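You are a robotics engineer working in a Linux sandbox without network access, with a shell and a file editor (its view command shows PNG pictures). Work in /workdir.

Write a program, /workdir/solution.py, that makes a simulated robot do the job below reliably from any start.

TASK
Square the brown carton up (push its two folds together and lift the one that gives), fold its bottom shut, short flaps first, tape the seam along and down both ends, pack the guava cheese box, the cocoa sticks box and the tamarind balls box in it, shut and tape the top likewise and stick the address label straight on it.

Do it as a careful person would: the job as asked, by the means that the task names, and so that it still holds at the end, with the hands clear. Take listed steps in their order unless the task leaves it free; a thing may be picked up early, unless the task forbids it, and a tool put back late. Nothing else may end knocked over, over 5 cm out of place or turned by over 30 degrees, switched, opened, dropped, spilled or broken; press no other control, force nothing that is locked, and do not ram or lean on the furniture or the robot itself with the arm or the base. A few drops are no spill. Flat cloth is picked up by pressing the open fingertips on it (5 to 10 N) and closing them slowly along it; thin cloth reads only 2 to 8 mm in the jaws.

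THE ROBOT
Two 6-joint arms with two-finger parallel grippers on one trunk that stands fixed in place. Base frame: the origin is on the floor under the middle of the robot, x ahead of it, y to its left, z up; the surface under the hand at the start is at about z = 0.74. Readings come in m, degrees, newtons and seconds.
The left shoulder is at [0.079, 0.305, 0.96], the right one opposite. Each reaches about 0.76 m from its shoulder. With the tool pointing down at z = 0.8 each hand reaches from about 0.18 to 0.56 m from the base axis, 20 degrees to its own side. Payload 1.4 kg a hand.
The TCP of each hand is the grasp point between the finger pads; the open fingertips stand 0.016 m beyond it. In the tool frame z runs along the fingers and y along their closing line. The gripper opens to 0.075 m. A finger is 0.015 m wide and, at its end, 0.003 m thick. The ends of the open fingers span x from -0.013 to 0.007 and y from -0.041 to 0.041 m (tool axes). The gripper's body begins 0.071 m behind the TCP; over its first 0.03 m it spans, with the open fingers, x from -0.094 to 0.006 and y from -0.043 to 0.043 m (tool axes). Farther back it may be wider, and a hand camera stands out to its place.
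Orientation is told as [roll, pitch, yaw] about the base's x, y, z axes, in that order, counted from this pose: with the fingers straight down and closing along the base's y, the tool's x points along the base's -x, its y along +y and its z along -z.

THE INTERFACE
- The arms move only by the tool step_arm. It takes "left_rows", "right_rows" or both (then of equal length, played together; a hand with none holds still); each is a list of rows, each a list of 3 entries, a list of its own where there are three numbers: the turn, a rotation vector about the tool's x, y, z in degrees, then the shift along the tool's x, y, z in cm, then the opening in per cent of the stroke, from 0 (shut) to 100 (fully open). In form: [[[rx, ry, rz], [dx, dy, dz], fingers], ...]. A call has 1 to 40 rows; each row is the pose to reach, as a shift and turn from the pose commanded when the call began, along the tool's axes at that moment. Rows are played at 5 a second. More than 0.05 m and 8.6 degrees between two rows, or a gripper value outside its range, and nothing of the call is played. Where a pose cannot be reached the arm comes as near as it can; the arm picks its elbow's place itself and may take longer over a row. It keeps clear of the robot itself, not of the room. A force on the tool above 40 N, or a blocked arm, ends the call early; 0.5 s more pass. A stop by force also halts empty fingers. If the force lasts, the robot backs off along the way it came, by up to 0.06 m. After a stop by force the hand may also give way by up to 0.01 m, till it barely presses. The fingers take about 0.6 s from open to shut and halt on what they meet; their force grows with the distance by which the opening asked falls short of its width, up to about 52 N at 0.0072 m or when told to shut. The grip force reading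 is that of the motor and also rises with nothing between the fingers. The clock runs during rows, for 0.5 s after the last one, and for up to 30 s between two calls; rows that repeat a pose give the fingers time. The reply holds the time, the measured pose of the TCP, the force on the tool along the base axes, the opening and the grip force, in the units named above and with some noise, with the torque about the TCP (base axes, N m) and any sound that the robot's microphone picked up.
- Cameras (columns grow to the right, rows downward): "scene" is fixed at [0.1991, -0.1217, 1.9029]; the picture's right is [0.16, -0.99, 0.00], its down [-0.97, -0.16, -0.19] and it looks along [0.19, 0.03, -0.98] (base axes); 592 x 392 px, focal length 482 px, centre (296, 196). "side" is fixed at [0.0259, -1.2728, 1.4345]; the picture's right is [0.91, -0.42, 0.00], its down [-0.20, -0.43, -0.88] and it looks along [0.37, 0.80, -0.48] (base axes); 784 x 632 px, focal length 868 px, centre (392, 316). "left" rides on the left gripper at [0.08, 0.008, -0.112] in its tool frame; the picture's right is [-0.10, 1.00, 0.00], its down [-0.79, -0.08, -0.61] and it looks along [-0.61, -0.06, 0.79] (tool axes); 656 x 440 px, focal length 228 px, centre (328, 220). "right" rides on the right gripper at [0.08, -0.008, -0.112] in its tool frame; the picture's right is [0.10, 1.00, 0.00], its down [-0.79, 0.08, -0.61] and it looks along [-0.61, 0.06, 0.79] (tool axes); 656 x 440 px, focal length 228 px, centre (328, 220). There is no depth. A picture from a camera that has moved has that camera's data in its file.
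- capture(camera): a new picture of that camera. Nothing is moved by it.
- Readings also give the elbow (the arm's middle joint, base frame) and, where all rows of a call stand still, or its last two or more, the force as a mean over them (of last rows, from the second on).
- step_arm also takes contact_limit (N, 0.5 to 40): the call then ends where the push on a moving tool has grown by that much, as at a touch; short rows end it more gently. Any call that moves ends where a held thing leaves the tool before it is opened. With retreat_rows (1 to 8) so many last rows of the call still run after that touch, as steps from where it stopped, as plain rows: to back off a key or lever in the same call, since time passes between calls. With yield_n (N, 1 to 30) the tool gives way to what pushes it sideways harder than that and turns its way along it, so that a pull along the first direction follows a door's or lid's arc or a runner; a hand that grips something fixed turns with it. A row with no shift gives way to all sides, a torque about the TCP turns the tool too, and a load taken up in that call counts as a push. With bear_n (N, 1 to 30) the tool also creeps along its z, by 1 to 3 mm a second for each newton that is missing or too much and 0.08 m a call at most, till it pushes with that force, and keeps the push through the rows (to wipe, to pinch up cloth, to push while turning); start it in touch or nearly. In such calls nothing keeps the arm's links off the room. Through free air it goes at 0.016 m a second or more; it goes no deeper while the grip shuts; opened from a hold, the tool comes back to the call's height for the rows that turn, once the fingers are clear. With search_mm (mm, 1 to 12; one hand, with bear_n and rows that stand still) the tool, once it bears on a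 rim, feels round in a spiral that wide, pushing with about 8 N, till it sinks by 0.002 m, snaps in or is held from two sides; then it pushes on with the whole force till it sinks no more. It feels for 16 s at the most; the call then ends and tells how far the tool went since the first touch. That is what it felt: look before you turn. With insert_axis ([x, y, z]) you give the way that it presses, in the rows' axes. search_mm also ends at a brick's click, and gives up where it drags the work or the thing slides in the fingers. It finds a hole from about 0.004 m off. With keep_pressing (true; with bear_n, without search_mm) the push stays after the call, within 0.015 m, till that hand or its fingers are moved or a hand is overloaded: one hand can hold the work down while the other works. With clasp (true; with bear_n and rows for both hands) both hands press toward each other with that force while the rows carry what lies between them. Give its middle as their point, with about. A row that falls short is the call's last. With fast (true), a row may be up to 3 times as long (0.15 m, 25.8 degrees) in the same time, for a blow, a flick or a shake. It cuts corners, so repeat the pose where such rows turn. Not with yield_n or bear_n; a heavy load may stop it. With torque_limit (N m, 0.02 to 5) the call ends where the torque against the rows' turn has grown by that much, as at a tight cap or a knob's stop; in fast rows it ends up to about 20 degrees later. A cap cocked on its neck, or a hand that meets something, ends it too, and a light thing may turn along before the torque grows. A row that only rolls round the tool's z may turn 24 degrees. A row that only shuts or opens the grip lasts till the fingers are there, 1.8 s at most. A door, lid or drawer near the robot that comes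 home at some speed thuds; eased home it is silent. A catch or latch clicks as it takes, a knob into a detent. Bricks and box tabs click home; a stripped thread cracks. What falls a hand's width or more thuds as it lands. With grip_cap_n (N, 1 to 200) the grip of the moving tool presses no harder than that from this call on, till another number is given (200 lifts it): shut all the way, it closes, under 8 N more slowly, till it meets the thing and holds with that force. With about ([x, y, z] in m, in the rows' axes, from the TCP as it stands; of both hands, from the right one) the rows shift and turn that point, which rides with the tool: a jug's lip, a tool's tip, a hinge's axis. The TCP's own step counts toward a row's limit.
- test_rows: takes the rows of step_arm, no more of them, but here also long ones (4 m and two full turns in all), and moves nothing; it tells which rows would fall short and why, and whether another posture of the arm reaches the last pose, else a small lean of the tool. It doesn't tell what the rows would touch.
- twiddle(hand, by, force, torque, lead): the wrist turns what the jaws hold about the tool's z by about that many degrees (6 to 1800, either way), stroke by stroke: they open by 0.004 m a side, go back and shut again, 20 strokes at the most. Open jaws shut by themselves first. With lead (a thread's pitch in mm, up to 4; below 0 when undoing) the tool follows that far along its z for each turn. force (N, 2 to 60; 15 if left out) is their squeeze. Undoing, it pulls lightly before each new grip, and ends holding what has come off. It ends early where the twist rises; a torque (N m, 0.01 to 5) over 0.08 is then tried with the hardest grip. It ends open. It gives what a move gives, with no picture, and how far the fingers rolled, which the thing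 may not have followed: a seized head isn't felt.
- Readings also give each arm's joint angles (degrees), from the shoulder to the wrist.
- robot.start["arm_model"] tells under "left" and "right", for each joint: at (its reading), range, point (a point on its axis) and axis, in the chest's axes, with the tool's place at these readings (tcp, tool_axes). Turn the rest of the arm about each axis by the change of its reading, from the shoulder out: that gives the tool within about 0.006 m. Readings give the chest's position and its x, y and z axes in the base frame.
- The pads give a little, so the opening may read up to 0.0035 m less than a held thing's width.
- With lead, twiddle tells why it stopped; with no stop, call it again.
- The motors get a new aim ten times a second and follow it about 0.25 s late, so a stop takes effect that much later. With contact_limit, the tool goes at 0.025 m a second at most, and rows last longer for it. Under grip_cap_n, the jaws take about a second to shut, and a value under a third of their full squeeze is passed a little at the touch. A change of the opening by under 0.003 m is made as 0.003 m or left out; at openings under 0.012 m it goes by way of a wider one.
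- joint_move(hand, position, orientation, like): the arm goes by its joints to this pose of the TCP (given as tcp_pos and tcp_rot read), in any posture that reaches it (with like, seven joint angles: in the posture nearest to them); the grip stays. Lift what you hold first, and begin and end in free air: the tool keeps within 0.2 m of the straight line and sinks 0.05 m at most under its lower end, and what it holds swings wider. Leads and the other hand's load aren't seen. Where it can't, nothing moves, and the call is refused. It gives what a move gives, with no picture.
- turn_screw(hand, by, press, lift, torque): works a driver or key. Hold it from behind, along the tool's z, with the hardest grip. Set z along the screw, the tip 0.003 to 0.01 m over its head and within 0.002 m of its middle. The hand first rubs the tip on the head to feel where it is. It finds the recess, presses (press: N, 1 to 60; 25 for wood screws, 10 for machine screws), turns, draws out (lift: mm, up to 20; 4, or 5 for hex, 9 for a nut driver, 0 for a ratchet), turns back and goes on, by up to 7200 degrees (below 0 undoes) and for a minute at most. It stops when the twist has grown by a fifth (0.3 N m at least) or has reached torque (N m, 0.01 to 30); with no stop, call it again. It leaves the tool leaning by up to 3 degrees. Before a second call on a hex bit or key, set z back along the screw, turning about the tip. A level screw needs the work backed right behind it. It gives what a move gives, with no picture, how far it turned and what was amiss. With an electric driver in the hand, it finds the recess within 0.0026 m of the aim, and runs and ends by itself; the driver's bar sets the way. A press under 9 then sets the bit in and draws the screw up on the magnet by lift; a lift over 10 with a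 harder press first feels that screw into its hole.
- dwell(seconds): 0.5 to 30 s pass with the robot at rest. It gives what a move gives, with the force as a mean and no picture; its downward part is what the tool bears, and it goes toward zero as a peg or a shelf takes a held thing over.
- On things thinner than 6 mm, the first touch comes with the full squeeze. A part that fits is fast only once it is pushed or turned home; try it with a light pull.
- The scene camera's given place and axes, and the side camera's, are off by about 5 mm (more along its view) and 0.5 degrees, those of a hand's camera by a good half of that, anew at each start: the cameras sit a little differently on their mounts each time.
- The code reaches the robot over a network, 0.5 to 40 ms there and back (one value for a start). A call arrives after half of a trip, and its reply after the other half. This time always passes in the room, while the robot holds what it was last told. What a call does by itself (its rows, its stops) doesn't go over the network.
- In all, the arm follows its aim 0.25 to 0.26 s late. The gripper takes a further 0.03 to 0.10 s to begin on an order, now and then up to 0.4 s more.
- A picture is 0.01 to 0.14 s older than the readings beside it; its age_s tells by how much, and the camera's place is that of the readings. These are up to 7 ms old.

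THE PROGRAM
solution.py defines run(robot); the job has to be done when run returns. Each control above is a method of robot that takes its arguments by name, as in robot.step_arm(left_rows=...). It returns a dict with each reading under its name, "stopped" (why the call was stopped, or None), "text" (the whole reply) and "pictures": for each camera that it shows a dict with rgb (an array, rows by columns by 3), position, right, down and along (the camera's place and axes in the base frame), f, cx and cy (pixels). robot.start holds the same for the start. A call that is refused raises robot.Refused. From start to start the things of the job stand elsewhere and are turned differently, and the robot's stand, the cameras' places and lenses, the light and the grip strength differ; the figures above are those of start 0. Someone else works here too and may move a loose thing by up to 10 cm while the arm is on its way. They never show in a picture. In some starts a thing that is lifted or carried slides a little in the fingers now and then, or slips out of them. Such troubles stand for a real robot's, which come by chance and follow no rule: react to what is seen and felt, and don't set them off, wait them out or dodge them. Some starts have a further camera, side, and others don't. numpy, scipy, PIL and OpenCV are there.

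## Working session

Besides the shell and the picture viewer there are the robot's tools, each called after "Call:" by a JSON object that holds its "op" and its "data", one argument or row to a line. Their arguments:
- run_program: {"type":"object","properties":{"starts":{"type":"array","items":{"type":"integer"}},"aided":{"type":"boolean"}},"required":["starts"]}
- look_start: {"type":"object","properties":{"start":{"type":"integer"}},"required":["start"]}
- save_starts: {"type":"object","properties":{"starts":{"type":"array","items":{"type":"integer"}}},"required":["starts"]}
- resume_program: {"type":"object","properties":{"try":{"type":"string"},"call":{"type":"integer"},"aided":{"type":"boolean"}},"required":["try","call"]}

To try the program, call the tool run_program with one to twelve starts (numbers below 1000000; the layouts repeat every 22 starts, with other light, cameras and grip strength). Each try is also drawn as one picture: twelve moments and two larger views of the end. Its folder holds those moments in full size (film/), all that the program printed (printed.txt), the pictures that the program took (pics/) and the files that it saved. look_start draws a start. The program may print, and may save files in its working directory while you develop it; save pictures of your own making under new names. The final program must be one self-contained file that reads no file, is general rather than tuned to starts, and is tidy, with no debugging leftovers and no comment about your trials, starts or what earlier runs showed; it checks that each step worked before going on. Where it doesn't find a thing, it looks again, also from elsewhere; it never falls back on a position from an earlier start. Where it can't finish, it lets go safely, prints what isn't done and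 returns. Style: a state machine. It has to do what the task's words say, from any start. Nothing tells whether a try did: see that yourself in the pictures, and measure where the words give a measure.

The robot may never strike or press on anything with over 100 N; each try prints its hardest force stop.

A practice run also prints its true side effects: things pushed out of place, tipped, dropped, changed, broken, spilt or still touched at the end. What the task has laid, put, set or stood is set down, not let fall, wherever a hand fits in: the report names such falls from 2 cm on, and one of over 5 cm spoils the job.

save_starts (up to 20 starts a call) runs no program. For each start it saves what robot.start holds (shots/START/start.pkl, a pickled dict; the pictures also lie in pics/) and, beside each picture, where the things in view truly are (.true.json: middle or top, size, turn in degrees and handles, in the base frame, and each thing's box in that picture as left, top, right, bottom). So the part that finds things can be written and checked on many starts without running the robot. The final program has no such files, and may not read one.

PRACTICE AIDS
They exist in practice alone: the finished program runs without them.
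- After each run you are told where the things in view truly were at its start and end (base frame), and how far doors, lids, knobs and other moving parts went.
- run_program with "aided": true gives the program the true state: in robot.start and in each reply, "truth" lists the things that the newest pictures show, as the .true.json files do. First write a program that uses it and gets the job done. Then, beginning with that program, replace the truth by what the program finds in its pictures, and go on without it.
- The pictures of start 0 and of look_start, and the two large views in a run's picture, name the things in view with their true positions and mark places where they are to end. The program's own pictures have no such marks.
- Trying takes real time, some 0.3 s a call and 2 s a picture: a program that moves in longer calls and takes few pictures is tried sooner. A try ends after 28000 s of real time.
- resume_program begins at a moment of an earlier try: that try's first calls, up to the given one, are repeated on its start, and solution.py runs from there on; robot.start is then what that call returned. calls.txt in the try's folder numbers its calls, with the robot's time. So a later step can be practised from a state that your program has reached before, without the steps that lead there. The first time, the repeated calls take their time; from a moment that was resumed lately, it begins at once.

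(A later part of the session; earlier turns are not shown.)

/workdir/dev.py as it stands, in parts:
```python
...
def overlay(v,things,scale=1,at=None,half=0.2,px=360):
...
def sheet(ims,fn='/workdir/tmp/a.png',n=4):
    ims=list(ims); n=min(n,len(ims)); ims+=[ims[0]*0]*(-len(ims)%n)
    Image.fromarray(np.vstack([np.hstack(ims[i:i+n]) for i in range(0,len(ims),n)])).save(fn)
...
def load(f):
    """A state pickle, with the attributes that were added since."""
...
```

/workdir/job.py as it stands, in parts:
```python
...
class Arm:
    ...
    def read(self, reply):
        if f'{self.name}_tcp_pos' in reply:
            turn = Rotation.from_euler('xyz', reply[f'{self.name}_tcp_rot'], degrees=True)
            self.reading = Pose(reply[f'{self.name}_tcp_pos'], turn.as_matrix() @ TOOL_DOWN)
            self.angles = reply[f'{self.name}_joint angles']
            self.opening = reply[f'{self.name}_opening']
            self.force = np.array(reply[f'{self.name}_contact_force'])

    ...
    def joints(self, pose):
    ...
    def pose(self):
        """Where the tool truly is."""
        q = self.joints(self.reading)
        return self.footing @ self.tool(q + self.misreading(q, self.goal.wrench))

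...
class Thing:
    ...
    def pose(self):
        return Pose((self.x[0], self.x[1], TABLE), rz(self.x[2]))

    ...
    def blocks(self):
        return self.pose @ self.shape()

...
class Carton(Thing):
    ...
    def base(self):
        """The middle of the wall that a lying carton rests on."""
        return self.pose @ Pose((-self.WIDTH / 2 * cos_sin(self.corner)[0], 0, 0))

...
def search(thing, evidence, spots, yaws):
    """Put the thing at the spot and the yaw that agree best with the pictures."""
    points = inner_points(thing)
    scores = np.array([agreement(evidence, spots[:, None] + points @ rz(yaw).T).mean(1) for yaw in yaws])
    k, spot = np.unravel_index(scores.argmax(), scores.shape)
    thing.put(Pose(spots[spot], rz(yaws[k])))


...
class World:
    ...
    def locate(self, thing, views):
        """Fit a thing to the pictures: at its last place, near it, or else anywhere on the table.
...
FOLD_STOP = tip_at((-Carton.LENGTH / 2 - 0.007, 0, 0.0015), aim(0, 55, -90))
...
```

Call:
{"op": "run_program", "data": {
  "starts": [14,15,16,17,18,19,20,21,11],
  "aided": true
}}

```text
start 14: the program ran to its end; ended at 913 s after 577 calls; force stops 0; side effects: none; picture: runs/108_start14/film.png
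truly, at the start (base frame, m): brown carton middle [0.297, -0.304, 0.742], turned 4.0 degrees; guava cheese box middle [0.352, 0.073, 0.756], turned 157.0 degrees; brown carton inside top [0.3, -0.349, 0.813], turned 4.0 degrees; cocoa sticks box middle [0.397, -0.093, 0.758], turned 106.0 degrees; tamarind balls box middle [0.266, -0.063, 0.759], turned -131.0 degrees; address label middle [0.539, -0.002, 0.815], turned -53.0 degrees; brown carton left bottom flap middle [0.267, -0.389, 0.748], turned to 0.0 degrees (shut 90.0, open 0.0); brown carton front bottom flap middle [0.303, -0.39, 0.742], turned to 0.0 degrees (shut 90.0, open 0.0); brown carton left wall middle [0.262, -0.307, 0.748], turned to 2.0 degrees (shut 90.0, open 0.0); brown carton back bottom flap middle [0.442, -0.381, 0.751], turned to 0.0 degrees (shut 90.0, open 0.0); brown carton left top flap middle [0.256, -0.224, 0.748], turned to 0.0 degrees (shut 90.0, open 0.0); brown carton back wall middle [0.436, -0.295, 0.751], turned to 178.0 degrees (shut 90.0, open 0.0); brown carton front top flap middle [0.291, -0.218, 0.742], turned to 0.0 degrees (shut 90.0, open 0.0); brown carton right bottom flap middle [0.477, -0.375, 0.744], turned to -0.0 degrees (shut 90.0, open 0.0); brown carton back top flap middle [0.43, -0.209, 0.751], turned to 0.0 degrees (shut 90.0, open 0.0); red tape gun middle [0.425, -0.589, 0.769], turned 24.0 degrees
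truly, at the end (base frame, m): brown carton middle [0.331, -0.178, 0.792], turned 91.0 degrees; guava cheese box middle [0.392, -0.233, 0.763], turned 178.0 degrees; brown carton inside top [0.403, -0.177, 0.748], turned 91.0 degrees; cocoa sticks box middle [0.4, -0.116, 0.765], turned -175.0 degrees; tamarind balls box middle [0.21, 0.171, 0.759], turned 89.0 degrees; address label middle [0.628, 0.134, 0.74], turned -23.0 degrees; brown carton left top flap middle [0.404, -0.283, 0.875], turned to 0.9 degrees (shut 90.0, open 0.0); red tape gun middle [0.446, -0.611, 0.769], turned 24.0 degrees
truly, parts that move: brown carton left bottom flap turns from 90 (shut) to 0 (open) degrees: 0 at the start, 0 to 96.6 on the way, 89.8 at the end; brown carton front bottom flap turns from 90 (shut) to 0 (open) degrees: 0 at the start, 0 to 90.4 on the way, 90.2 at the end; brown carton left wall turns from 90 (shut) to 0 (open) degrees: 2 at the start, 2 to 135 on the way, 89.1 at the end; brown carton back bottom flap turns from 90 (shut) to 0 (open) degrees: 0 at the start, -1.5 to 90.3 on the way, 90.2 at the end; brown carton left top flap turns from 90 (shut) to 0 (open) degrees: 0 at the start, 0 to 0.9 on the way, 0.9 at the end; brown carton back wall turns from 90 (shut) to 0 (open) degrees: 178 at the start, 45 to 178 on the way, 90.9 at the end; brown carton front top flap turns from 90 (shut) to 0 (open) degrees: 0 at the start, -2.5 to 6.9 on the way, -1.4 at the end; brown carton right bottom flap turns from 90 (shut) to 0 (open) degrees: -0 at the start, -0 to 100.2 on the way, 89.8 at the end

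start 15: the program ran to its end; ended at 1164 s after 715 calls; force stops 0; side effects: none; picture: runs/108_start15/film.png
truly, at the start (base frame, m): brown carton middle [0.535, -0.21, 0.742], turned -90.0 degrees; guava cheese box middle [0.435, 0.009, 0.756], turned -19.0 degrees; brown carton inside top [0.49, -0.21, 0.813], turned -90.0 degrees; cocoa sticks box middle [0.593, -0.045, 0.758], turned 45.0 degrees; tamarind balls box middle [0.376, 0.107, 0.759], turned -47.0 degrees; address label middle [0.593, 0.09, 0.815], turned -90.0 degrees; brown carton front bottom flap middle [0.449, -0.21, 0.742], turned to 0.0 degrees (shut 90.0, open 0.0); brown carton left bottom flap middle [0.452, -0.175, 0.748], turned to 0.0 degrees (shut 90.0, open 0.0); brown carton back bottom flap middle [0.449, -0.35, 0.751], turned to 0.0 degrees (shut 90.0, open 0.0); brown carton right bottom flap middle [0.452, -0.385, 0.744], turned to -0.0 degrees (shut 90.0, open 0.0); brown carton left wall middle [0.535, -0.175, 0.748], turned to 2.0 degrees (shut 90.0, open 0.0); brown carton back wall middle [0.535, -0.35, 0.751], turned to 178.0 degrees (shut 90.0, open 0.0); brown carton right wall middle [0.535, -0.385, 0.744], turned to 2.0 degrees (shut 90.0, open 0.0); brown carton left top flap middle [0.617, -0.175, 0.748], turned to 0.0 degrees (shut 90.0, open 0.0); brown carton front top flap middle [0.621, -0.21, 0.742], turned to 0.0 degrees (shut 90.0, open 0.0); brown carton back top flap middle [0.621, -0.35, 0.751], turned to 0.0 degrees (shut 90.0, open 0.0)
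truly, at the end (base frame, m): brown carton middle [0.359, -0.111, 0.792], turned 91.0 degrees; guava cheese box middle [0.421, -0.054, 0.763], turned 3.0 degrees; brown carton inside top [0.431, -0.11, 0.748], turned 91.0 degrees; cocoa sticks box middle [0.428, -0.109, 0.761], turned 0.0 degrees; tamarind balls box middle [0.411, -0.168, 0.766], turned 0.0 degrees; address label middle [0.394, -0.11, 0.845], turned -178.0 degrees; red tape gun middle [0.555, -0.595, 0.769], turned 8.0 degrees
truly, parts that move: brown carton front bottom flap turns from 90 (shut) to 0 (open) degrees: 0 at the start, 0 to 90.4 on the way, 90 at the end; brown carton left bottom flap turns from 90 (shut) to 0 (open) degrees: 0 at the start, 0 to 94.3 on the way, 89.7 at the end; brown carton back bottom flap turns from 90 (shut) to 0 (open) degrees: 0 at the start, -1.3 to 90.3 on the way, 90 at the end; brown carton right bottom flap turns from 90 (shut) to 0 (open) degrees: -0 at the start, -0 to 99.1 on the way, 89.7 at the end; brown carton left wall turns from 90 (shut) to 0 (open) degrees: 2 at the start, 2 to 135 on the way, 89.8 at the end; brown carton back wall turns from 90 (shut) to 0 (open) degrees: 178 at the start, 45 to 178 on the way, 90.2 at the end; brown carton right wall turns from 90 (shut) to 0 (open) degrees: 2 at the start, 2 to 135 on the way, 89.8 at the end; brown carton left top flap turns from 90 (shut) to 0 (open) degrees: 0 at the start, 0 to 95 on the way, 90 at the end

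start 16: the program ran to its end; ended at 875 s after 545 calls; force stops 0; side effects: none; picture: runs/108_start16/film.png
truly, at the start (base frame, m): guava cheese box middle [0.27, 0.143, 0.756], turned 119.0 degrees; brown carton inside top [0.491, -0.139, 0.813], turned -172.0 degrees; cocoa sticks box middle [0.549, 0.016, 0.758], turned 34.0 degrees; tamarind balls box middle [0.315, -0.01, 0.759], turned -165.0 degrees; address label middle [0.493, 0.14, 0.815], turned -90.0 degrees; brown carton back wall middle [0.359, -0.203, 0.751], turned to 178.0 degrees (shut 90.0, open 0.0); brown carton right wall middle [0.324, -0.208, 0.744], turned to 2.0 degrees (shut 90.0, open 0.0); brown carton back top flap middle [0.371, -0.289, 0.751], turned to 0.0 degrees (shut 90.0, open 0.0); brown carton right top flap middle [0.336, -0.29, 0.744], turned to -0.0 degrees (shut 90.0, open 0.0); brown carton back bottom flap middle [0.347, -0.118, 0.751], turned to 0.0 degrees (shut 90.0, open 0.0); brown carton right bottom flap middle [0.312, -0.127, 0.744], turned to -0.0 degrees (shut 90.0, open 0.0); brown carton front top flap middle [0.509, -0.269, 0.742], turned to 0.0 degrees (shut 90.0, open 0.0); brown carton front bottom flap middle [0.485, -0.098, 0.742], turned to 0.0 degrees (shut 90.0, open 0.0); brown carton left wall middle [0.532, -0.179, 0.748], turned to 2.0 degrees (shut 90.0, open 0.0); brown carton left top flap middle [0.544, -0.26, 0.748], turned to 0.0 degrees (shut 90.0, open 0.0); brown carton left bottom flap middle [0.52, -0.097, 0.748], turned to 0.0 degrees (shut 90.0, open 0.0)
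truly, at the end (base frame, m): brown carton middle [0.36, -0.121, 0.861], turned -85.0 degrees; guava cheese box middle [0.27, 0.143, 0.756], turned 119.0 degrees; brown carton inside top [0.431, -0.114, 0.906], turned -85.0 degrees; cocoa sticks box middle [0.347, 0.237, 0.758], turned 0.0 degrees; tamarind balls box middle [0.383, 0.14, 0.759], turned -180.0 degrees; address label middle [0.493, 0.14, 0.815], turned -90.0 degrees; red tape gun middle [0.456, -0.599, 0.769], turned 25.0 degrees; brown carton right bottom flap middle [0.438, -0.186, 0.908], turned to 90.0 degrees (shut 90.0, open 0.0); brown carton right wall middle [0.441, -0.222, 0.861], turned to 89.1 degrees (shut 90.0, open 0.0)
truly, parts that move: brown carton back wall turns from 90 (shut) to 0 (open) degrees: 178 at the start, 45 to 178 on the way, 90.9 at the end; brown carton right wall turns from 90 (shut) to 0 (open) degrees: 2 at the start, 2 to 135 on the way, 89.1 at the end; brown carton back top flap turns from 90 (shut) to 0 (open) degrees: 0 at the start, -1.6 to 4.8 on the way, 0.6 at the end; brown carton right top flap turns from 90 (shut) to 0 (open) degrees: -0 at the start, -0 to -0 on the way, -0 at the end; brown carton back bottom flap turns from 90 (shut) to 0 (open) degrees: 0 at the start, -1.3 to 90.3 on the way, 90.3 at the end; brown carton right bottom flap turns from 90 (shut) to 0 (open) degrees: -0 at the start, -0 to 99.6 on the way, 90 at the end; brown carton front top flap turns from 90 (shut) to 0 (open) degrees: 0 at the start, 0 to 6.5 on the way, 0.8 at the end; brown carton front bottom flap turns from 90 (shut) to 0 (open) degrees: 0 at the start, 0 to 90.4 on the way, 90.3 at the end

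start 17: the program ran to its end; ended at 787 s after 483 calls; force stops 0; side effects: none; picture: runs/108_start17/film.png
truly, at the start (base frame, m): brown carton middle [0.389, -0.111, 0.742], turned -64.0 degrees; guava cheese box middle [0.254, 0.234, 0.756], turned -88.0 degrees; brown carton inside top [0.349, -0.131, 0.813], turned -64.0 degrees; cocoa sticks box middle [0.453, 0.109, 0.758], turned -4.0 degrees; tamarind balls box middle [0.217, 0.085, 0.759], turned 129.0 degrees; address label middle [0.396, 0.215, 0.815], turned -75.0 degrees; brown carton front bottom flap middle [0.311, -0.149, 0.742], turned to 0.0 degrees (shut 90.0, open 0.0); brown carton left bottom flap middle [0.3, -0.116, 0.748], turned to 0.0 degrees (shut 90.0, open 0.0); brown carton left wall middle [0.374, -0.08, 0.748], turned to 2.0 degrees (shut 90.0, open 0.0); brown carton back bottom flap middle [0.372, -0.275, 0.751], turned to 0.0 degrees (shut 90.0, open 0.0); brown carton back wall middle [0.45, -0.237, 0.751], turned to 178.0 degrees (shut 90.0, open 0.0); brown carton right bottom flap middle [0.391, -0.305, 0.744], turned to -0.0 degrees (shut 90.0, open 0.0); brown carton front top flap middle [0.467, -0.074, 0.742], turned to 0.0 degrees (shut 90.0, open 0.0); brown carton right wall middle [0.465, -0.269, 0.744], turned to 2.0 degrees (shut 90.0, open 0.0); brown carton left top flap middle [0.448, -0.044, 0.748], turned to 0.0 degrees (shut 90.0, open 0.0); brown carton back top flap middle [0.528, -0.2, 0.751], turned to 0.0 degrees (shut 90.0, open 0.0)
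truly, at the end (base frame, m): brown carton middle [0.35, -0.118, 0.861], turned -83.0 degrees; guava cheese box middle [0.254, 0.234, 0.756], turned -88.0 degrees; brown carton inside top [0.421, -0.109, 0.906], turned -83.0 degrees; cocoa sticks box middle [0.322, 0.342, 0.758], turned -29.0 degrees; tamarind balls box middle [0.217, 0.085, 0.759], turned 129.0 degrees; address label middle [0.396, 0.215, 0.815], turned -75.0 degrees; red tape gun middle [0.339, -0.503, 0.769], turned 19.0 degrees
truly, parts that move: brown carton front bottom flap turns from 90 (shut) to 0 (open) degrees: 0 at the start, 0 to 90.4 on the way, 90.3 at the end; brown carton left bottom flap turns from 90 (shut) to 0 (open) degrees: 0 at the start, 0 to 95.8 on the way, 90 at the end; brown carton left wall turns from 90 (shut) to 0 (open) degrees: 2 at the start, 2 to 135 on the way, 89.4 at the end; brown carton back bottom flap turns from 90 (shut) to 0 (open) degrees: 0 at the start, -1.6 to 90.4 on the way, 90.3 at the end; brown carton back wall turns from 90 (shut) to 0 (open) degrees: 178 at the start, 45 to 178 on the way, 90.6 at the end; brown carton right bottom flap turns from 90 (shut) to 0 (open) degrees: -0 at the start, -0 to 98.6 on the way, 90 at the end; brown carton front top flap turns from 90 (shut) to 0 (open) degrees: 0 at the start, -0.1 to 7.3 on the way, 0.6 at the end; brown carton right wall turns from 90 (shut) to 0 (open) degrees: 2 at the start, 2 to 135 on the way, 89.4 at the end

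start 18: the program ran to its end; ended at 382 s after 251 calls; force stops 5, the hardest at 40 N; side effects: none; picture: runs/108_start18/film.png
truly, at the start (base frame, m): brown carton middle [0.368, -0.247, 0.742], turned -47.0 degrees; guava cheese box middle [0.383, 0.095, 0.756], turned -31.0 degrees; brown carton inside top [0.336, -0.277, 0.813], turned -47.0 degrees; cocoa sticks box middle [0.463, -0.086, 0.758], turned 2.0 degrees; tamarind balls box middle [0.324, -0.023, 0.759], turned 56.0 degrees; address label middle [0.601, -0.003, 0.815], turned -91.0 degrees; brown carton left bottom flap middle [0.284, -0.277, 0.748], turned to 0.0 degrees (shut 90.0, open 0.0); brown carton front bottom flap middle [0.305, -0.306, 0.742], turned to 0.0 degrees (shut 90.0, open 0.0); brown carton left wall middle [0.344, -0.221, 0.748], turned to 2.0 degrees (shut 90.0, open 0.0); brown carton left top flap middle [0.404, -0.165, 0.748], turned to 0.0 degrees (shut 90.0, open 0.0); brown carton back bottom flap middle [0.401, -0.408, 0.751], turned to 0.0 degrees (shut 90.0, open 0.0); brown carton front top flap middle [0.431, -0.188, 0.742], turned to 0.0 degrees (shut 90.0, open 0.0); brown carton back wall middle [0.464, -0.349, 0.751], turned to 178.0 degrees (shut 90.0, open 0.0); brown carton right bottom flap middle [0.428, -0.431, 0.744], turned to -0.0 degrees (shut 90.0, open 0.0); brown carton back top flap middle [0.527, -0.29, 0.751], turned to 0.0 degrees (shut 90.0, open 0.0)
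truly, at the end (base frame, m): brown carton middle [0.384, -0.226, 0.742], turned -114.0 degrees; guava cheese box middle [0.353, 0.115, 0.756], turned -1.0 degrees; brown carton inside top [0.343, -0.208, 0.813], turned -114.0 degrees; cocoa sticks box middle [0.378, 0.214, 0.758], turned -30.0 degrees; tamarind balls box middle [0.257, 0.195, 0.759], turned -91.0 degrees; address label middle [0.601, -0.003, 0.815], turned -91.0 degrees; brown carton left wall middle [0.398, -0.194, 0.748], turned to 2.0 degrees (shut 90.0, open 0.0); brown carton left bottom flap middle [0.323, -0.161, 0.748], turned to 0.0 degrees (shut 90.0, open 0.0); brown carton right wall middle [0.314, -0.387, 0.744], turned to 2.0 degrees (shut 90.0, open 0.0); brown carton front bottom flap middle [0.305, -0.192, 0.742], turned to 0.0 degrees (shut 90.0, open 0.0); brown carton left top flap middle [0.474, -0.227, 0.748], turned to 0.3 degrees (shut 90.0, open 0.0); brown carton right bottom flap middle [0.238, -0.354, 0.744], turned to -0.0 degrees (shut 90.0, open 0.0); brown carton back wall middle [0.328, -0.354, 0.751], turned to 178.0 degrees (shut 90.0, open 0.0); brown carton front top flap middle [0.463, -0.261, 0.742], turned to 0.0 degrees (shut 90.0, open 0.0); brown carton back top flap middle [0.407, -0.389, 0.75], turned to 0.3 degrees (shut 90.0, open 0.0); brown carton back bottom flap middle [0.249, -0.32, 0.751], turned to 0.0 degrees (shut 90.0, open 0.0)
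truly, parts that move: brown carton left bottom flap turns from 90 (shut) to 0 (open) degrees: 0 at the start, 0 to 0 on the way, 0 at the end; brown carton front bottom flap turns from 90 (shut) to 0 (open) degrees: 0 at the start, 0 to 0 on the way, 0 at the end; brown carton left wall turns from 90 (shut) to 0 (open) degrees: 2 at the start, 2 to 2 on the way, 2 at the end; brown carton left top flap turns from 90 (shut) to 0 (open) degrees: 0 at the start, 0 to 0.4 on the way, 0.3 at the end; brown carton back bottom flap turns from 90 (shut) to 0 (open) degrees: 0 at the start, 0 to 0 on the way, 0 at the end; brown carton front top flap turns from 90 (shut) to 0 (open) degrees: 0 at the start, 0 to 0 on the way, 0 at the end; brown carton back wall turns from 90 (shut) to 0 (open) degrees: 178 at the start, 178 to 178 on the way, 178 at the end; brown carton right bottom flap turns from 90 (shut) to 0 (open) degrees: -0 at the start, -0 to -0 on the way, -0 at the end

start 19: the program ran to its end; ended at 1348 s after 799 calls; force stops 0; side effects: none; picture: runs/108_start19/film.png
truly, at the start (base frame, m): guava cheese box middle [0.369, 0.125, 0.756], turned -62.0 degrees; brown carton inside top [0.31, -0.274, 0.813], turned -59.0 degrees; cocoa sticks box middle [0.477, -0.009, 0.758], turned -13.0 degrees; tamarind balls box middle [0.278, -0.027, 0.759], turned -30.0 degrees; address label middle [0.468, 0.127, 0.815], turned -89.0 degrees; brown carton back wall middle [0.42, -0.372, 0.751], turned to 178.0 degrees (shut 90.0, open 0.0); brown carton back bottom flap middle [0.345, -0.416, 0.751], turned to 0.0 degrees (shut 90.0, open 0.0); brown carton right wall middle [0.438, -0.402, 0.744], turned to 2.0 degrees (shut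 90.0, open 0.0); brown carton right bottom flap middle [0.367, -0.444, 0.744], turned to -0.0 degrees (shut 90.0, open 0.0); brown carton front bottom flap middle [0.274, -0.296, 0.742], turned to 0.0 degrees (shut 90.0, open 0.0); brown carton back top flap middle [0.494, -0.327, 0.751], turned to 0.0 degrees (shut 90.0, open 0.0); brown carton left wall middle [0.33, -0.221, 0.748], turned to 2.0 degrees (shut 90.0, open 0.0); brown carton left bottom flap middle [0.259, -0.263, 0.748], turned to 0.0 degrees (shut 90.0, open 0.0); brown carton right top flap middle [0.508, -0.36, 0.744], turned to -0.0 degrees (shut 90.0, open 0.0); brown carton front top flap middle [0.422, -0.207, 0.742], turned to 0.0 degrees (shut 90.0, open 0.0); brown carton left top flap middle [0.401, -0.179, 0.748], turned to 0.0 degrees (shut 90.0, open 0.0)
truly, at the end (base frame, m): brown carton middle [0.353, -0.108, 0.792], turned 91.0 degrees; cocoa sticks box middle [0.421, -0.105, 0.761], turned 1.0 degrees; tamarind balls box middle [0.405, -0.052, 0.766], turned -177.0 degrees; address label middle [0.391, -0.106, 0.845], turned -178.0 degrees; red tape gun middle [0.471, -0.603, 0.769], turned -9.0 degrees
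truly, parts that move: brown carton back wall turns from 90 (shut) to 0 (open) degrees: 178 at the start, 45 to 178 on the way, 90.3 at the end; brown carton back bottom flap turns from 90 (shut) to 0 (open) degrees: 0 at the start, -4.2 to 90.3 on the way, 90 at the end; brown carton right wall turns from 90 (shut) to 0 (open) degrees: 2 at the start, 2 to 135 on the way, 89.7 at the end; brown carton right bottom flap turns from 90 (shut) to 0 (open) degrees: -0 at the start, -0 to 98.1 on the way, 89.7 at the end; brown carton front bottom flap turns from 90 (shut) to 0 (open) degrees: 0 at the start, 0 to 90.4 on the way, 90 at the end; brown carton back top flap turns from 90 (shut) to 0 (open) degrees: 0 at the start, -2.1 to 90.3 on the way, 90.2 at the end; brown carton left wall turns from 90 (shut) to 0 (open) degrees: 2 at the start, 2 to 135 on the way, 89.7 at the end; brown carton left bottom flap turns from 90 (shut) to 0 (open) degrees: 0 at the start, 0 to 96.8 on the way, 89.7 at the end

start 20: the program ran to its end; ended at 1171 s after 704 calls; force stops 0; side effects: none; picture: runs/108_start20/film.png
truly, at the start (base frame, m): guava cheese box middle [0.452, 0.111, 0.756], turned 10.0 degrees; brown carton inside top [0.548, -0.129, 0.813], turned -173.0 degrees; cocoa sticks box middle [0.361, 0.034, 0.758], turned -91.0 degrees; tamarind balls box middle [0.449, 0.194, 0.759], turned 166.0 degrees; address label middle [0.543, 0.14, 0.815], turned -90.0 degrees; brown carton right wall middle [0.379, -0.194, 0.744], turned to 2.0 degrees (shut 90.0, open 0.0); brown carton back wall middle [0.414, -0.19, 0.751], turned to 178.0 degrees (shut 90.0, open 0.0); brown carton right bottom flap middle [0.369, -0.113, 0.744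], turned to -0.0 degrees (shut 90.0, open 0.0); brown carton right top flap middle [0.39, -0.276, 0.744], turned to -0.0 degrees (shut 90.0, open 0.0); brown carton back bottom flap middle [0.404, -0.104, 0.751], turned to 0.0 degrees (shut 90.0, open 0.0); brown carton back top flap middle [0.425, -0.276, 0.751], turned to 0.0 degrees (shut 90.0, open 0.0); brown carton front bottom flap middle [0.543, -0.087, 0.742], turned to 0.0 degrees (shut 90.0, open 0.0); brown carton front top flap middle [0.564, -0.259, 0.742], turned to 0.0 degrees (shut 90.0, open 0.0); brown carton left wall middle [0.588, -0.169, 0.748], turned to 2.0 degrees (shut 90.0, open 0.0); brown carton left bottom flap middle [0.578, -0.087, 0.748], turned to 0.0 degrees (shut 90.0, open 0.0); brown carton left top flap middle [0.598, -0.25, 0.748], turned to 0.0 degrees (shut 90.0, open 0.0)
truly, at the end (base frame, m): brown carton middle [0.349, -0.113, 0.792], turned 92.0 degrees; guava cheese box middle [0.409, -0.054, 0.763], turned 6.0 degrees; brown carton inside top [0.421, -0.111, 0.748], turned 92.0 degrees; cocoa sticks box middle [0.422, -0.17, 0.765], turned 0.0 degrees; tamarind balls box middle [0.397, -0.11, 0.762], turned -178.0 degrees; address label middle [0.387, -0.108, 0.845], turned -178.0 degrees; red tape gun middle [0.503, -0.544, 0.769], turned 10.0 degrees
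truly, parts that move: brown carton right wall turns from 90 (shut) to 0 (open) degrees: 2 at the start, 2 to 135 on the way, 90 at the end; brown carton back wall turns from 90 (shut) to 0 (open) degrees: 178 at the start, 45 to 178 on the way, 90 at the end; brown carton right bottom flap turns from 90 (shut) to 0 (open) degrees: -0 at the start, -0 to 99.9 on the way, 89.7 at the end; brown carton right top flap turns from 90 (shut) to 0 (open) degrees: -0 at the start, -0 to 90.7 on the way, 89.9 at the end; brown carton back bottom flap turns from 90 (shut) to 0 (open) degrees: 0 at the start, -1.8 to 90.4 on the way, 90 at the end; brown carton back top flap turns from 90 (shut) to 0 (open) degrees: 0 at the start, -2.3 to 90.4 on the way, 90.2 at the end; brown carton front bottom flap turns from 90 (shut) to 0 (open) degrees: 0 at the start, 0 to 90.4 on the way, 90 at the end; brown carton front top flap turns from 90 (shut) to 0 (open) degrees: 0 at the start, -2.7 to 90.3 on the way, 90.3 at the end

start 21: the program ran to its end; ended at 677 s after 416 calls; force stops 0; side effects: none; picture: runs/108_start21/film.png
truly, at the start (base frame, m): brown carton middle [0.459, -0.255, 0.742], turned -124.0 degrees; guava cheese box middle [0.38, 0.028, 0.756], turned 83.0 degrees; brown carton inside top [0.423, -0.23, 0.813], turned -124.0 degrees; cocoa sticks box middle [0.522, -0.036, 0.758], turned 163.0 degrees; tamarind balls box middle [0.335, 0.164, 0.759], turned -99.0 degrees; address label middle [0.487, 0.126, 0.815], turned -76.0 degrees; brown carton back bottom flap middle [0.309, -0.322, 0.751], turned to 0.0 degrees (shut 90.0, open 0.0); brown carton right bottom flap middle [0.292, -0.353, 0.744], turned to -0.0 degrees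 (shut 90.0, open 0.0); brown carton back wall middle [0.38, -0.371, 0.751], turned to 178.0 degrees (shut 90.0, open 0.0); brown carton front bottom flap middle [0.388, -0.207, 0.742], turned to 0.0 degrees (shut 90.0, open 0.0); brown carton right wall middle [0.36, -0.4, 0.744], turned to 2.0 degrees (shut 90.0, open 0.0); brown carton left bottom flap middle [0.411, -0.18, 0.748], turned to 0.0 degrees (shut 90.0, open 0.0); brown carton left wall middle [0.479, -0.226, 0.748], turned to 2.0 degrees (shut 90.0, open 0.0); brown carton back top flap middle [0.451, -0.42, 0.751], turned to 0.0 degrees (shut 90.0, open 0.0); brown carton right top flap middle [0.428, -0.446, 0.744], turned to -0.0 degrees (shut 90.0, open 0.0); brown carton front top flap middle [0.531, -0.304, 0.742], turned to 0.0 degrees (shut 90.0, open 0.0)
truly, at the end (base frame, m): brown carton middle [0.393, -0.026, 0.861], turned -111.0 degrees; guava cheese box middle [0.255, 0.238, 0.756], turned -90.0 degrees; brown carton inside top [0.46, -0.051, 0.906], turned -111.0 degrees; cocoa sticks box middle [0.375, 0.259, 0.758], turned 150.0 degrees; tamarind balls box middle [0.335, 0.164, 0.759], turned -99.0 degrees; address label middle [0.487, 0.126, 0.815], turned -76.0 degrees; red tape gun middle [0.449, -0.623, 0.769], turned 25.0 degrees
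truly, parts that move: brown carton back bottom flap turns from 90 (shut) to 0 (open) degrees: 0 at the start, -3.5 to 90.3 on the way, 90.3 at the end; brown carton right bottom flap turns from 90 (shut) to 0 (open) degrees: -0 at the start, -0 to 100.3 on the way, 89.9 at the end; brown carton back wall turns from 90 (shut) to 0 (open) degrees: 178 at the start, 45 to 178 on the way, 90.5 at the end; brown carton front bottom flap turns from 90 (shut) to 0 (open) degrees: 0 at the start, 0 to 90.4 on the way, 90.3 at the end; brown carton right wall turns from 90 (shut) to 0 (open) degrees: 2 at the start, 2 to 135 on the way, 89.5 at the end; brown carton left bottom flap turns from 90 (shut) to 0 (open) degrees: 0 at the start, 0 to 97.6 on the way, 89.9 at the end; brown carton left wall turns from 90 (shut) to 0 (open) degrees: 2 at the start, 2 to 135 on the way, 89.5 at the end; brown carton back top flap turns from 90 (shut) to 0 (open) degrees: 0 at the start, -2.1 to 3.9 on the way, 3 at the end

start 11: the program ran to its end; ended at 737 s after 473 calls; force stops 4, the hardest at 46 N; side effects: none; picture: runs/108_start11/film.png
truly, at the start (base frame, m): guava cheese box middle [0.288, 0.057, 0.756], turned 58.0 degrees; brown carton inside top [0.359, -0.213, 0.813], turned -76.0 degrees; cocoa sticks box middle [0.369, -0.049, 0.758], turned 0.0 degrees; tamarind balls box middle [0.476, 0.006, 0.759], turned -87.0 degrees; address label middle [0.559, 0.033, 0.815], turned -96.0 degrees; brown carton back bottom flap middle [0.352, -0.359, 0.751], turned to 0.0 degrees (shut 90.0, open 0.0); brown carton front bottom flap middle [0.319, -0.223, 0.742], turned to 0.0 degrees (shut 90.0, open 0.0); brown carton back wall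 middle [0.436, -0.338, 0.751], turned to 178.0 degrees (shut 90.0, open 0.0); brown carton right bottom flap middle [0.364, -0.392, 0.744], turned to -0.0 degrees (shut 90.0, open 0.0); brown carton left bottom flap middle [0.314, -0.188, 0.748], turned to 0.0 degrees (shut 90.0, open 0.0); brown carton left wall middle [0.394, -0.168, 0.748], turned to 2.0 degrees (shut 90.0, open 0.0); brown carton back top flap middle [0.52, -0.317, 0.751], turned to 0.0 degrees (shut 90.0, open 0.0); brown carton front top flap middle [0.486, -0.182, 0.742], turned to 0.0 degrees (shut 90.0, open 0.0); brown carton right top flap middle [0.524, -0.352, 0.744], turned to -0.0 degrees (shut 90.0, open 0.0); brown carton left top flap middle [0.474, -0.148, 0.748], turned to 0.0 degrees (shut 90.0, open 0.0); red tape gun middle [0.406, -0.531, 0.769], turned 8.0 degrees
truly, at the end (base frame, m): brown carton middle [0.362, -0.28, 0.742], turned -108.0 degrees; guava cheese box middle [0.344, 0.104, 0.756], turned 0.0 degrees; brown carton inside top [0.32, -0.266, 0.813], turned -108.0 degrees; cocoa sticks box middle [0.325, 0.201, 0.758], turned -30.0 degrees; tamarind balls box middle [0.462, 0.122, 0.759], turned -89.0 degrees; address label middle [0.563, 0.029, 0.815], turned -94.0 degrees; brown carton right wall middle [0.307, -0.447, 0.744], turned to 2.0 degrees (shut 90.0, open 0.0); brown carton back wall middle [0.318, -0.413, 0.751], turned to 178.0 degrees (shut 90.0, open 0.0); brown carton left wall middle [0.373, -0.247, 0.748], turned to 2.0 degrees (shut 90.0, open 0.0); brown carton right bottom flap middle [0.229, -0.421, 0.744], turned to -0.0 degrees (shut 90.0, open 0.0); brown carton left bottom flap middle [0.295, -0.221, 0.748], turned to 0.1 degrees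 (shut 90.0, open 0.0); brown carton back bottom flap middle [0.236, -0.386, 0.751], turned to 0.0 degrees (shut 90.0, open 0.0); brown carton back top flap middle [0.4, -0.44, 0.75], turned to 0.2 degrees (shut 90.0, open 0.0); brown carton front bottom flap middle [0.28, -0.253, 0.742], turned to 0.1 degrees (shut 90.0, open 0.0); brown carton left top flap middle [0.451, -0.273, 0.748], turned to 0.1 degrees (shut 90.0, open 0.0); brown carton front top flap middle [0.444, -0.307, 0.742], turned to 0.0 degrees (shut 90.0, open 0.0)
truly, parts that move: brown carton back bottom flap turns from 90 (shut) to 0 (open) degrees: 0 at the start, 0 to 0 on the way, 0 at the end; brown carton front bottom flap turns from 90 (shut) to 0 (open) degrees: 0 at the start, 0 to 0.1 on the way, 0.1 at the end; brown carton back wall turns from 90 (shut) to 0 (open) degrees: 178 at the start, 178 to 178 on the way, 178 at the end; brown carton right bottom flap turns from 90 (shut) to 0 (open) degrees: -0 at the start, -0 to -0 on the way, -0 at the end; brown carton left bottom flap turns from 90 (shut) to 0 (open) degrees: 0 at the start, 0 to 0.1 on the way, 0.1 at the end; brown carton left wall turns from 90 (shut) to 0 (open) degrees: 2 at the start, 2 to 2 on the way, 2 at the end; brown carton back top flap turns from 90 (shut) to 0 (open) degrees: 0 at the start, 0 to 0.4 on the way, 0.2 at the end; brown carton front top flap turns from 90 (shut) to 0 (open) degrees: 0 at the start, 0 to 0 on the way, 0 at the end
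```

```bash
cd /workdir; B=2 ./T
```

```text
== 11:  [473] peek trouble [.34 -.347 .746] -10 [473] t=736 end, real 777 cpu 137 
 [92] stopped in row 3 (left hand): the held thing left the tool
 again: the tamarind balls box has moved
 [114] tamar LOST .22 [.466 -.005] -88.7 | [.463 .007 -89]
 [138] tamar LOST .26 [.47 .12] -90.0 | [.462 .122 -89]
 [87] tamar .62 [.478 .005] -87.1 | [.476 .006 -87]
 TROUBLE: stopped in row 3 (left hand): the held thing left the tool [make_room:1688, keep_clear:1698, set_aside:2098, carry_box:1363, ]
 TROUBLE: stopped in row 9 (left hand): the force on the tool passed its limit at 46 N [square:1786, push_folds:1816, swing:1807, ]
 TROUBLE: stopped in row 8 (left hand): the force on the tool passed its limit at 45 N [square:1786, push_folds:1816, swing:1807, ]
 TROUBLE: stopped in row 19 (left hand): the force on the tool passed its limit at 42 N [square:1786, push_folds:1817, swing:1807, ]
 TROUBLE: stopped in row 3 (left hand): the force on the tool passed its limit at 45 N [square:1786, push_folds:1816, swing:1807, ]
== 14:  [577] peek trouble None 91.0 w_ b _ _ _ [577] t=908 end, real 1047 cpu 134 
[499] t=820 pack the second box
 [504] tamar .45 [.249 .12] -90.3 | [.245 .12 90]
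 TROUBLE: the right hand missed the tamarind balls box [pack:2121, take:1290]
 TROUBLE: there is no way to move the tamarind balls box [pack:2118, set_aside:2098, carry_box:1359]
 TROUBLE: there is no way to move the tamarind balls box [pack:2118, set_aside:2098, carry_box:1359]
 TROUBLE: there is no way to move the tamarind balls box [pack:2118, set_aside:2098, carry_box:1359]
 TROUBLE: there is no way to move the tamarind balls box [pack:2118, set_aside:2098, carry_box:1359]
== 15: Done. [715] t=1164 end, real 1260 cpu 90 
== 16: Not done: tape the bottom; put the tape  [545] t=875 end, real 963 cpu 94 
 again: the cocoa sticks box has moved
 again: the cocoa sticks box has moved
 [418] left hand out of reach, approached as far as the arm can: row 9 (row 9: the arm would meet the other arm; short by .01 m and 1.0 degrees)
 [424] right hand out of reach, approached as far as the arm can: row 2 (row 2: the arm would meet the other arm; short by .008 m and .0 degrees)
 [415] roll [-0 2 -0] 6 of 6 open .0220
 [418] left hand out of reach, approached as far as the arm can: row 9 (row 9: the arm would meet the other arm; short by .01 m and 1.0 degrees)
 TROUBLE: left hand out of reach, approached as far as the arm can: row 9 (row 9: the arm would meet the other arm; short by .01 m and 1.0 degrees) [tape:2065, brace:1318, travel:1061, ]
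 TROUBLE: the tape gun is not to be seen [tape:2045, take:1285, approach:1266, find:1250]
 TROUBLE: left hand out of reach, approached as far as the arm can: row 7 (row 7: the arm would meet the other arm; short by .03 m and 2.0 degrees) [tape:2065, 
 TROUBLE: the tape gun is not to be seen [tape:2045, take:1285, approach:1266, find:1250]
== 17: Not done: tape the bottom; put the tape  [483] t=787 end, real 925 cpu 79 
 [453] left hand out of reach, approached as far as the arm can: row 11 (row 11: the arm would meet the other arm; short by .015 m and 3.0 degrees)
 [459] right hand out of reach, approached as far as the arm can: row 2 (row 2: the arm would meet the other arm; short by .008 m and .0 degrees)
 [467] tape LOST .04 [.328 -.504] 18.2 | [.329 -.501 19]
 [471] tape LOST .02 [.328 -.504] 18.2 | [.328 -.501 19]
 [247] brown .83 [.425 -.115] -83.7 | [.422 -.111 .861] -83.0 w88.6 b 88 51 87 43 top 0 _ -0 _
 [268] roll [-0 3 0] 0 of 3 open .0217
 TROUBLE: the tape did not take [tape:2057, roll:55, roll:1531]
 TROUBLE: the tape did not take [tape:2059, roll:55, roll:1531]
 TROUBLE: left hand out of reach, approached as far as the arm can: row 11 (row 11: the arm would meet the other arm; short by .015 m and 3.0 degrees) [tape:206
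 TROUBLE: the tape gun is not to be seen [tape:2045, take:1285, approach:1266, find:1250]
== 18:  [251] peek trouble [.356 -.29 .746] -11 [251] t=382 end, real 584 cpu 185 
 [185] stopped in row 3 (left hand): the force on the tool passed its limit at 40 N
 [206] stopped in row 2 (left hand): the force on the tool passed its limit at 40 N
 [212] stopped in row 6 (left hand): the force on the tool passed its limit at 40 N
 [227] stopped in row 2 (left hand): the force on the tool passed its limit at 40 N
[47] t=77 make room
 [53] tamar .70 [.32 -.019] 57.1 | [.324 -.023 56]
 TROUBLE: the left hand missed the tamarind balls box [make_room:1688, keep_clear:1698, set_aside:2098, carry_box:1362, take:1290]
 TROUBLE: stopped in row 3 (left hand): the force on the tool passed its limit at 40 N [square:1786, push_folds:1812, touch_down:1280, close_in:1274, ]
 TROUBLE: stopped in row 2 (left hand): the force on the tool passed its limit at 40 N [square:1786, push_folds:1812, touch_down:1280, close_in:1275, settle:103
 TROUBLE: stopped in row 2 (left hand): the force on the tool passed its limit at 40 N [square:1786, push_folds:1812, touch_down:1280, close_in:1275, settle:103
 TROUBLE: stopped in row 3 (left hand): the force on the tool passed its limit at 40 N [square:1786, push_folds:1812, touch_down:1280, close_in:1274, ]
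== 19: Done. [799] t=1348 end, real 1485 cpu 142 
 again: the brown carton has moved
 again: the brown carton has moved
 [474] left hand out of reach, approached as far as the arm can: row 4 (row 4: the arm would meet the other arm; short by .007 m and 1.0 degrees)
 [475] left hand out of reach, approached as far as the arm can: row 1 (row 1: the arm would meet the other arm; short by .022 m and 5.0 degrees)
[398] t=640 lay the carton on its end
 [403] brown .77 [.428 -.111] -86.2 | [.425 -.112 .862] -86.0 w_ b 90 90 90 90 top 0 -1 -0 2
 TROUBLE: the right hand missed the flap [lay_on_end:1930, tumble:1888, carry:1864, pinch:1296]
 TROUBLE: the right hand missed the flap [lay_on_end:1930, tumble:1888, carry:1864, pinch:1296]
 TROUBLE: left hand out of reach, approached as far as the arm can: row 1 (row 1: the arm would meet the other arm; short by .022 m and 5.0 degrees) [lay_on_end
== 20: Done. [704] t=1171 end, real 1236 cpu 91 
== 21: Not done: lay the carton on its end; sta [416] t=677 end, real 732 cpu 70 
 again: the brown carton has moved
 again: the brown carton has moved
 again: the brown carton has moved
[327] t=527 lay the carton on its end
 [332] brown .66 [.428 -.115] -86.2 | [.435 -.114 .862] -86.0 w_ b 90 90 90 90 top 0 -1 0 2
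 TROUBLE: the right hand missed the flap [lay_on_end:1930, tumble:1888, carry:1864, pinch:1296]
 TROUBLE: the right hand missed the flap [lay_on_end:1930, tumble:1888, carry:1864, pinch:1296]
 TROUBLE: the right hand missed the flap [lay_on_end:1930, tumble:1888, carry:1864, pinch:1296]
```

```bash
cd /workdir && S=21 N=200 W=120 ./G 108 | grep -A7 "327. t=" | tail -5; S=18 N=200 W=100 ./G 108 | grep -A5 "53. tamar" | grep tamar;  S=14 N=200 W=100 ./G 108 | grep -A9 "504. tamar" | grep "tamar "; S=16 N=300 W=100 ./G 108 | grep "cocoa \."; cat > _t.py <<'E'
from dev import *
def pk(r,n,idx):
    f=[f for f in sorted(glob.glob(f'runs/108_start{r}/im/*p.png')) if int(f[-9:-5])>=n][0]; im=np.array(Image.open(f)); print(f,im.shape)
    return [im[:,300*i:300*i+300] for i in idx]
sheet(pk(18,185,(0,1))+pk(11,250,(0,1))+pk(21,333,(0,1))+pk(19,404,(0,1)),n=4)
E
python3 _t.py
```

```text
 [343] peek trouble [.442 -.102 .861] -91.0 w89.6 b 90 90 90 90 top 0 -3 3 _ l err [4 10 1] F [-3 5 24] r err [-0 -6 -8]
While trying to lay the carton on its end: the right hand missed the flap.
[351] t=567 lay the carton on its end
 [356] brown .66 [.435 -.096] -92.5 | [.446 -.094 .861] -94.0 w89.6 b 90 90 90 90 top 0 -1 1 _
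 again: the brown carton has moved
 [53] tamar .70 [.32 -.019] 57.1 | [.324 -.023 56]
 TROUBLE: the left hand missed the tamarind balls box ['make_room:1688', 'keep_clear:1698', 'set_asi
While trying to make room: the left hand missed the tamarind balls box.
 [504] tamar .45 [.249 .12] -90.3 | [.245 .12 90]
 [70] cocoa .63 [.504 .006] 34.2 | [.549 .016 34]
 [74] cocoa .84 [.562 .015] 34.7 | [.549 .016 34]
 [78] cocoa .89 [.556 .017] 34.0 | [.549 .016 34]
 [91] cocoa .91 [.353 .237] -.4 | [.347 .237 0]
runs/108_start18/im/0189p.png (300, 1200, 3)
runs/108_start11/im/0358p.png (300, 1200, 3)
runs/108_start21/im/0343p.png (300, 1200, 3)
runs/108_start19/im/0414p.png (300, 1200, 3)
```

View /workdir/tmp/a.png

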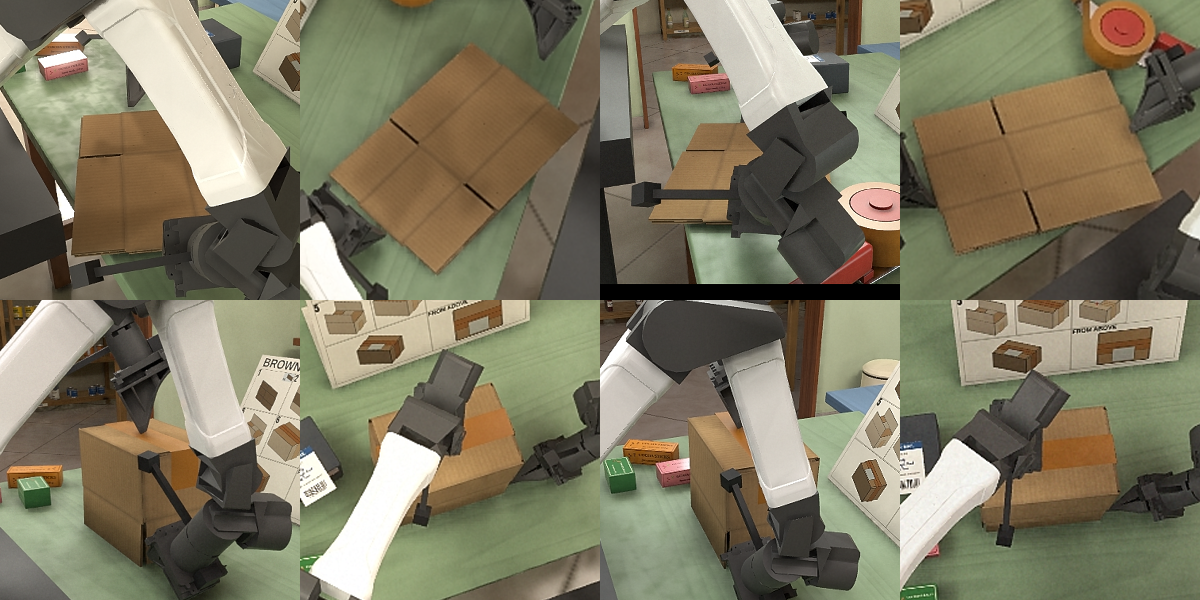

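```bash
cd /workdir && cat > _t.py <<'E'
from dev import *
def st(r,name):
    n=re.search(r'\[(\d+)\] t=\d+ '+name,open(f'runs/108_start{r}/log.txt').read())[1]; print(r,name,n,end=' '); return load(f'runs/108_start{r}/st/{n}.pkl')[0]
for r in(18,11,14,15,21):
    j=st(r,'square'); print(j.carton.base.p[:2],j.carton.x[2].round(),j.left.joints(j.carton.base@FOLD_STOP).round())
ims=[]
for r,ns in((21,(332,)),(19,(403,))):
    for n in ns:
        w,t,views,T=pickle.load(open(f'runs/108_start{r}/im/{n:04d}.pkl','rb')); w.locate(t,views); print(t.x.round(3)[2:].round())
        ims.append(overlay(views[1],[t.blocks()[i:i+1] for i in(3,5,6,8)],at=t.pose@(0.105,-0.07,0.03),half=0.08,px=300))
    f=[f for f in sorted(glob.glob(f'runs/108_start{r}/im/*p.png')) if int(f[-9:-5])>=n][0]; ims.append(np.array(Image.open(f))[:,900:1200])
sheet(ims)
E
python3 _t.py; grep -h "peek trouble" runs/108_start18/log.txt runs/108_start19/log.txt runs/108_start21/log.txt | sed -E 's/.*(l err)/\1/; s/ +/ /g' | sed -n '2,3p;6,7p;9,11p'
```

```text
18 square 176 [ 0.383 -0.221] -113.0 [-37.  90.  14.  67. -34. -17.]
11 square 198 [ 0.386 -0.212] -114.0 [-36.  90.  14.  68. -34. -14.]
14 square 179 [ 0.372 -0.23 ] -109.0 [-39.  79.  36.  52. -33. -23.]
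15 square 161 [ 0.424 -0.149] -106.0 [-29.  76.  42.  54. -34. -15.]
21 square 134 [ 0.428 -0.149] -98.0 [-29.  65.  64.  37. -33. -24.]
[-86.  89.  90.  90.  90.  90.  -3.   3.  -0.  -3.]
[-86.  88.  90.  90.  90.  90.  -0.   2.  -0.   2.]
l err [0. 0. 0.] F [-4. 2. -4.] r err [ 0. -1. 0.] F [ 0. -0. -0.]
l err [0. 0. 0.] F [-6. 3. 0.] r err [ 1. -3. -0.] F [-0. 0. 0.]
l err [ 2. 11. 0.] F [-1. 3. 25.] r err [ 1. -5. -6.] F [ 1. -9. -3.]
l err [ 9. 13. 2.] F [-2. 4. 23.] r err [-1. -1. -1.] F [-2. -2. 2.]
l err [ 4. 10. 1.] F [-3. 5. 24.] r err [-0. -6. -8.] F [ 0. -10. -4.]
l err [ 8. 11. 2.] F [-1. 5. 24.] r err [-2. 1. -3.] F [ 1. -3. -1.]
l err [7. 7. 2.] F [-4. 4. 24.] r err [-2. -4. -8.] F [ 1. -5. -1.]
```

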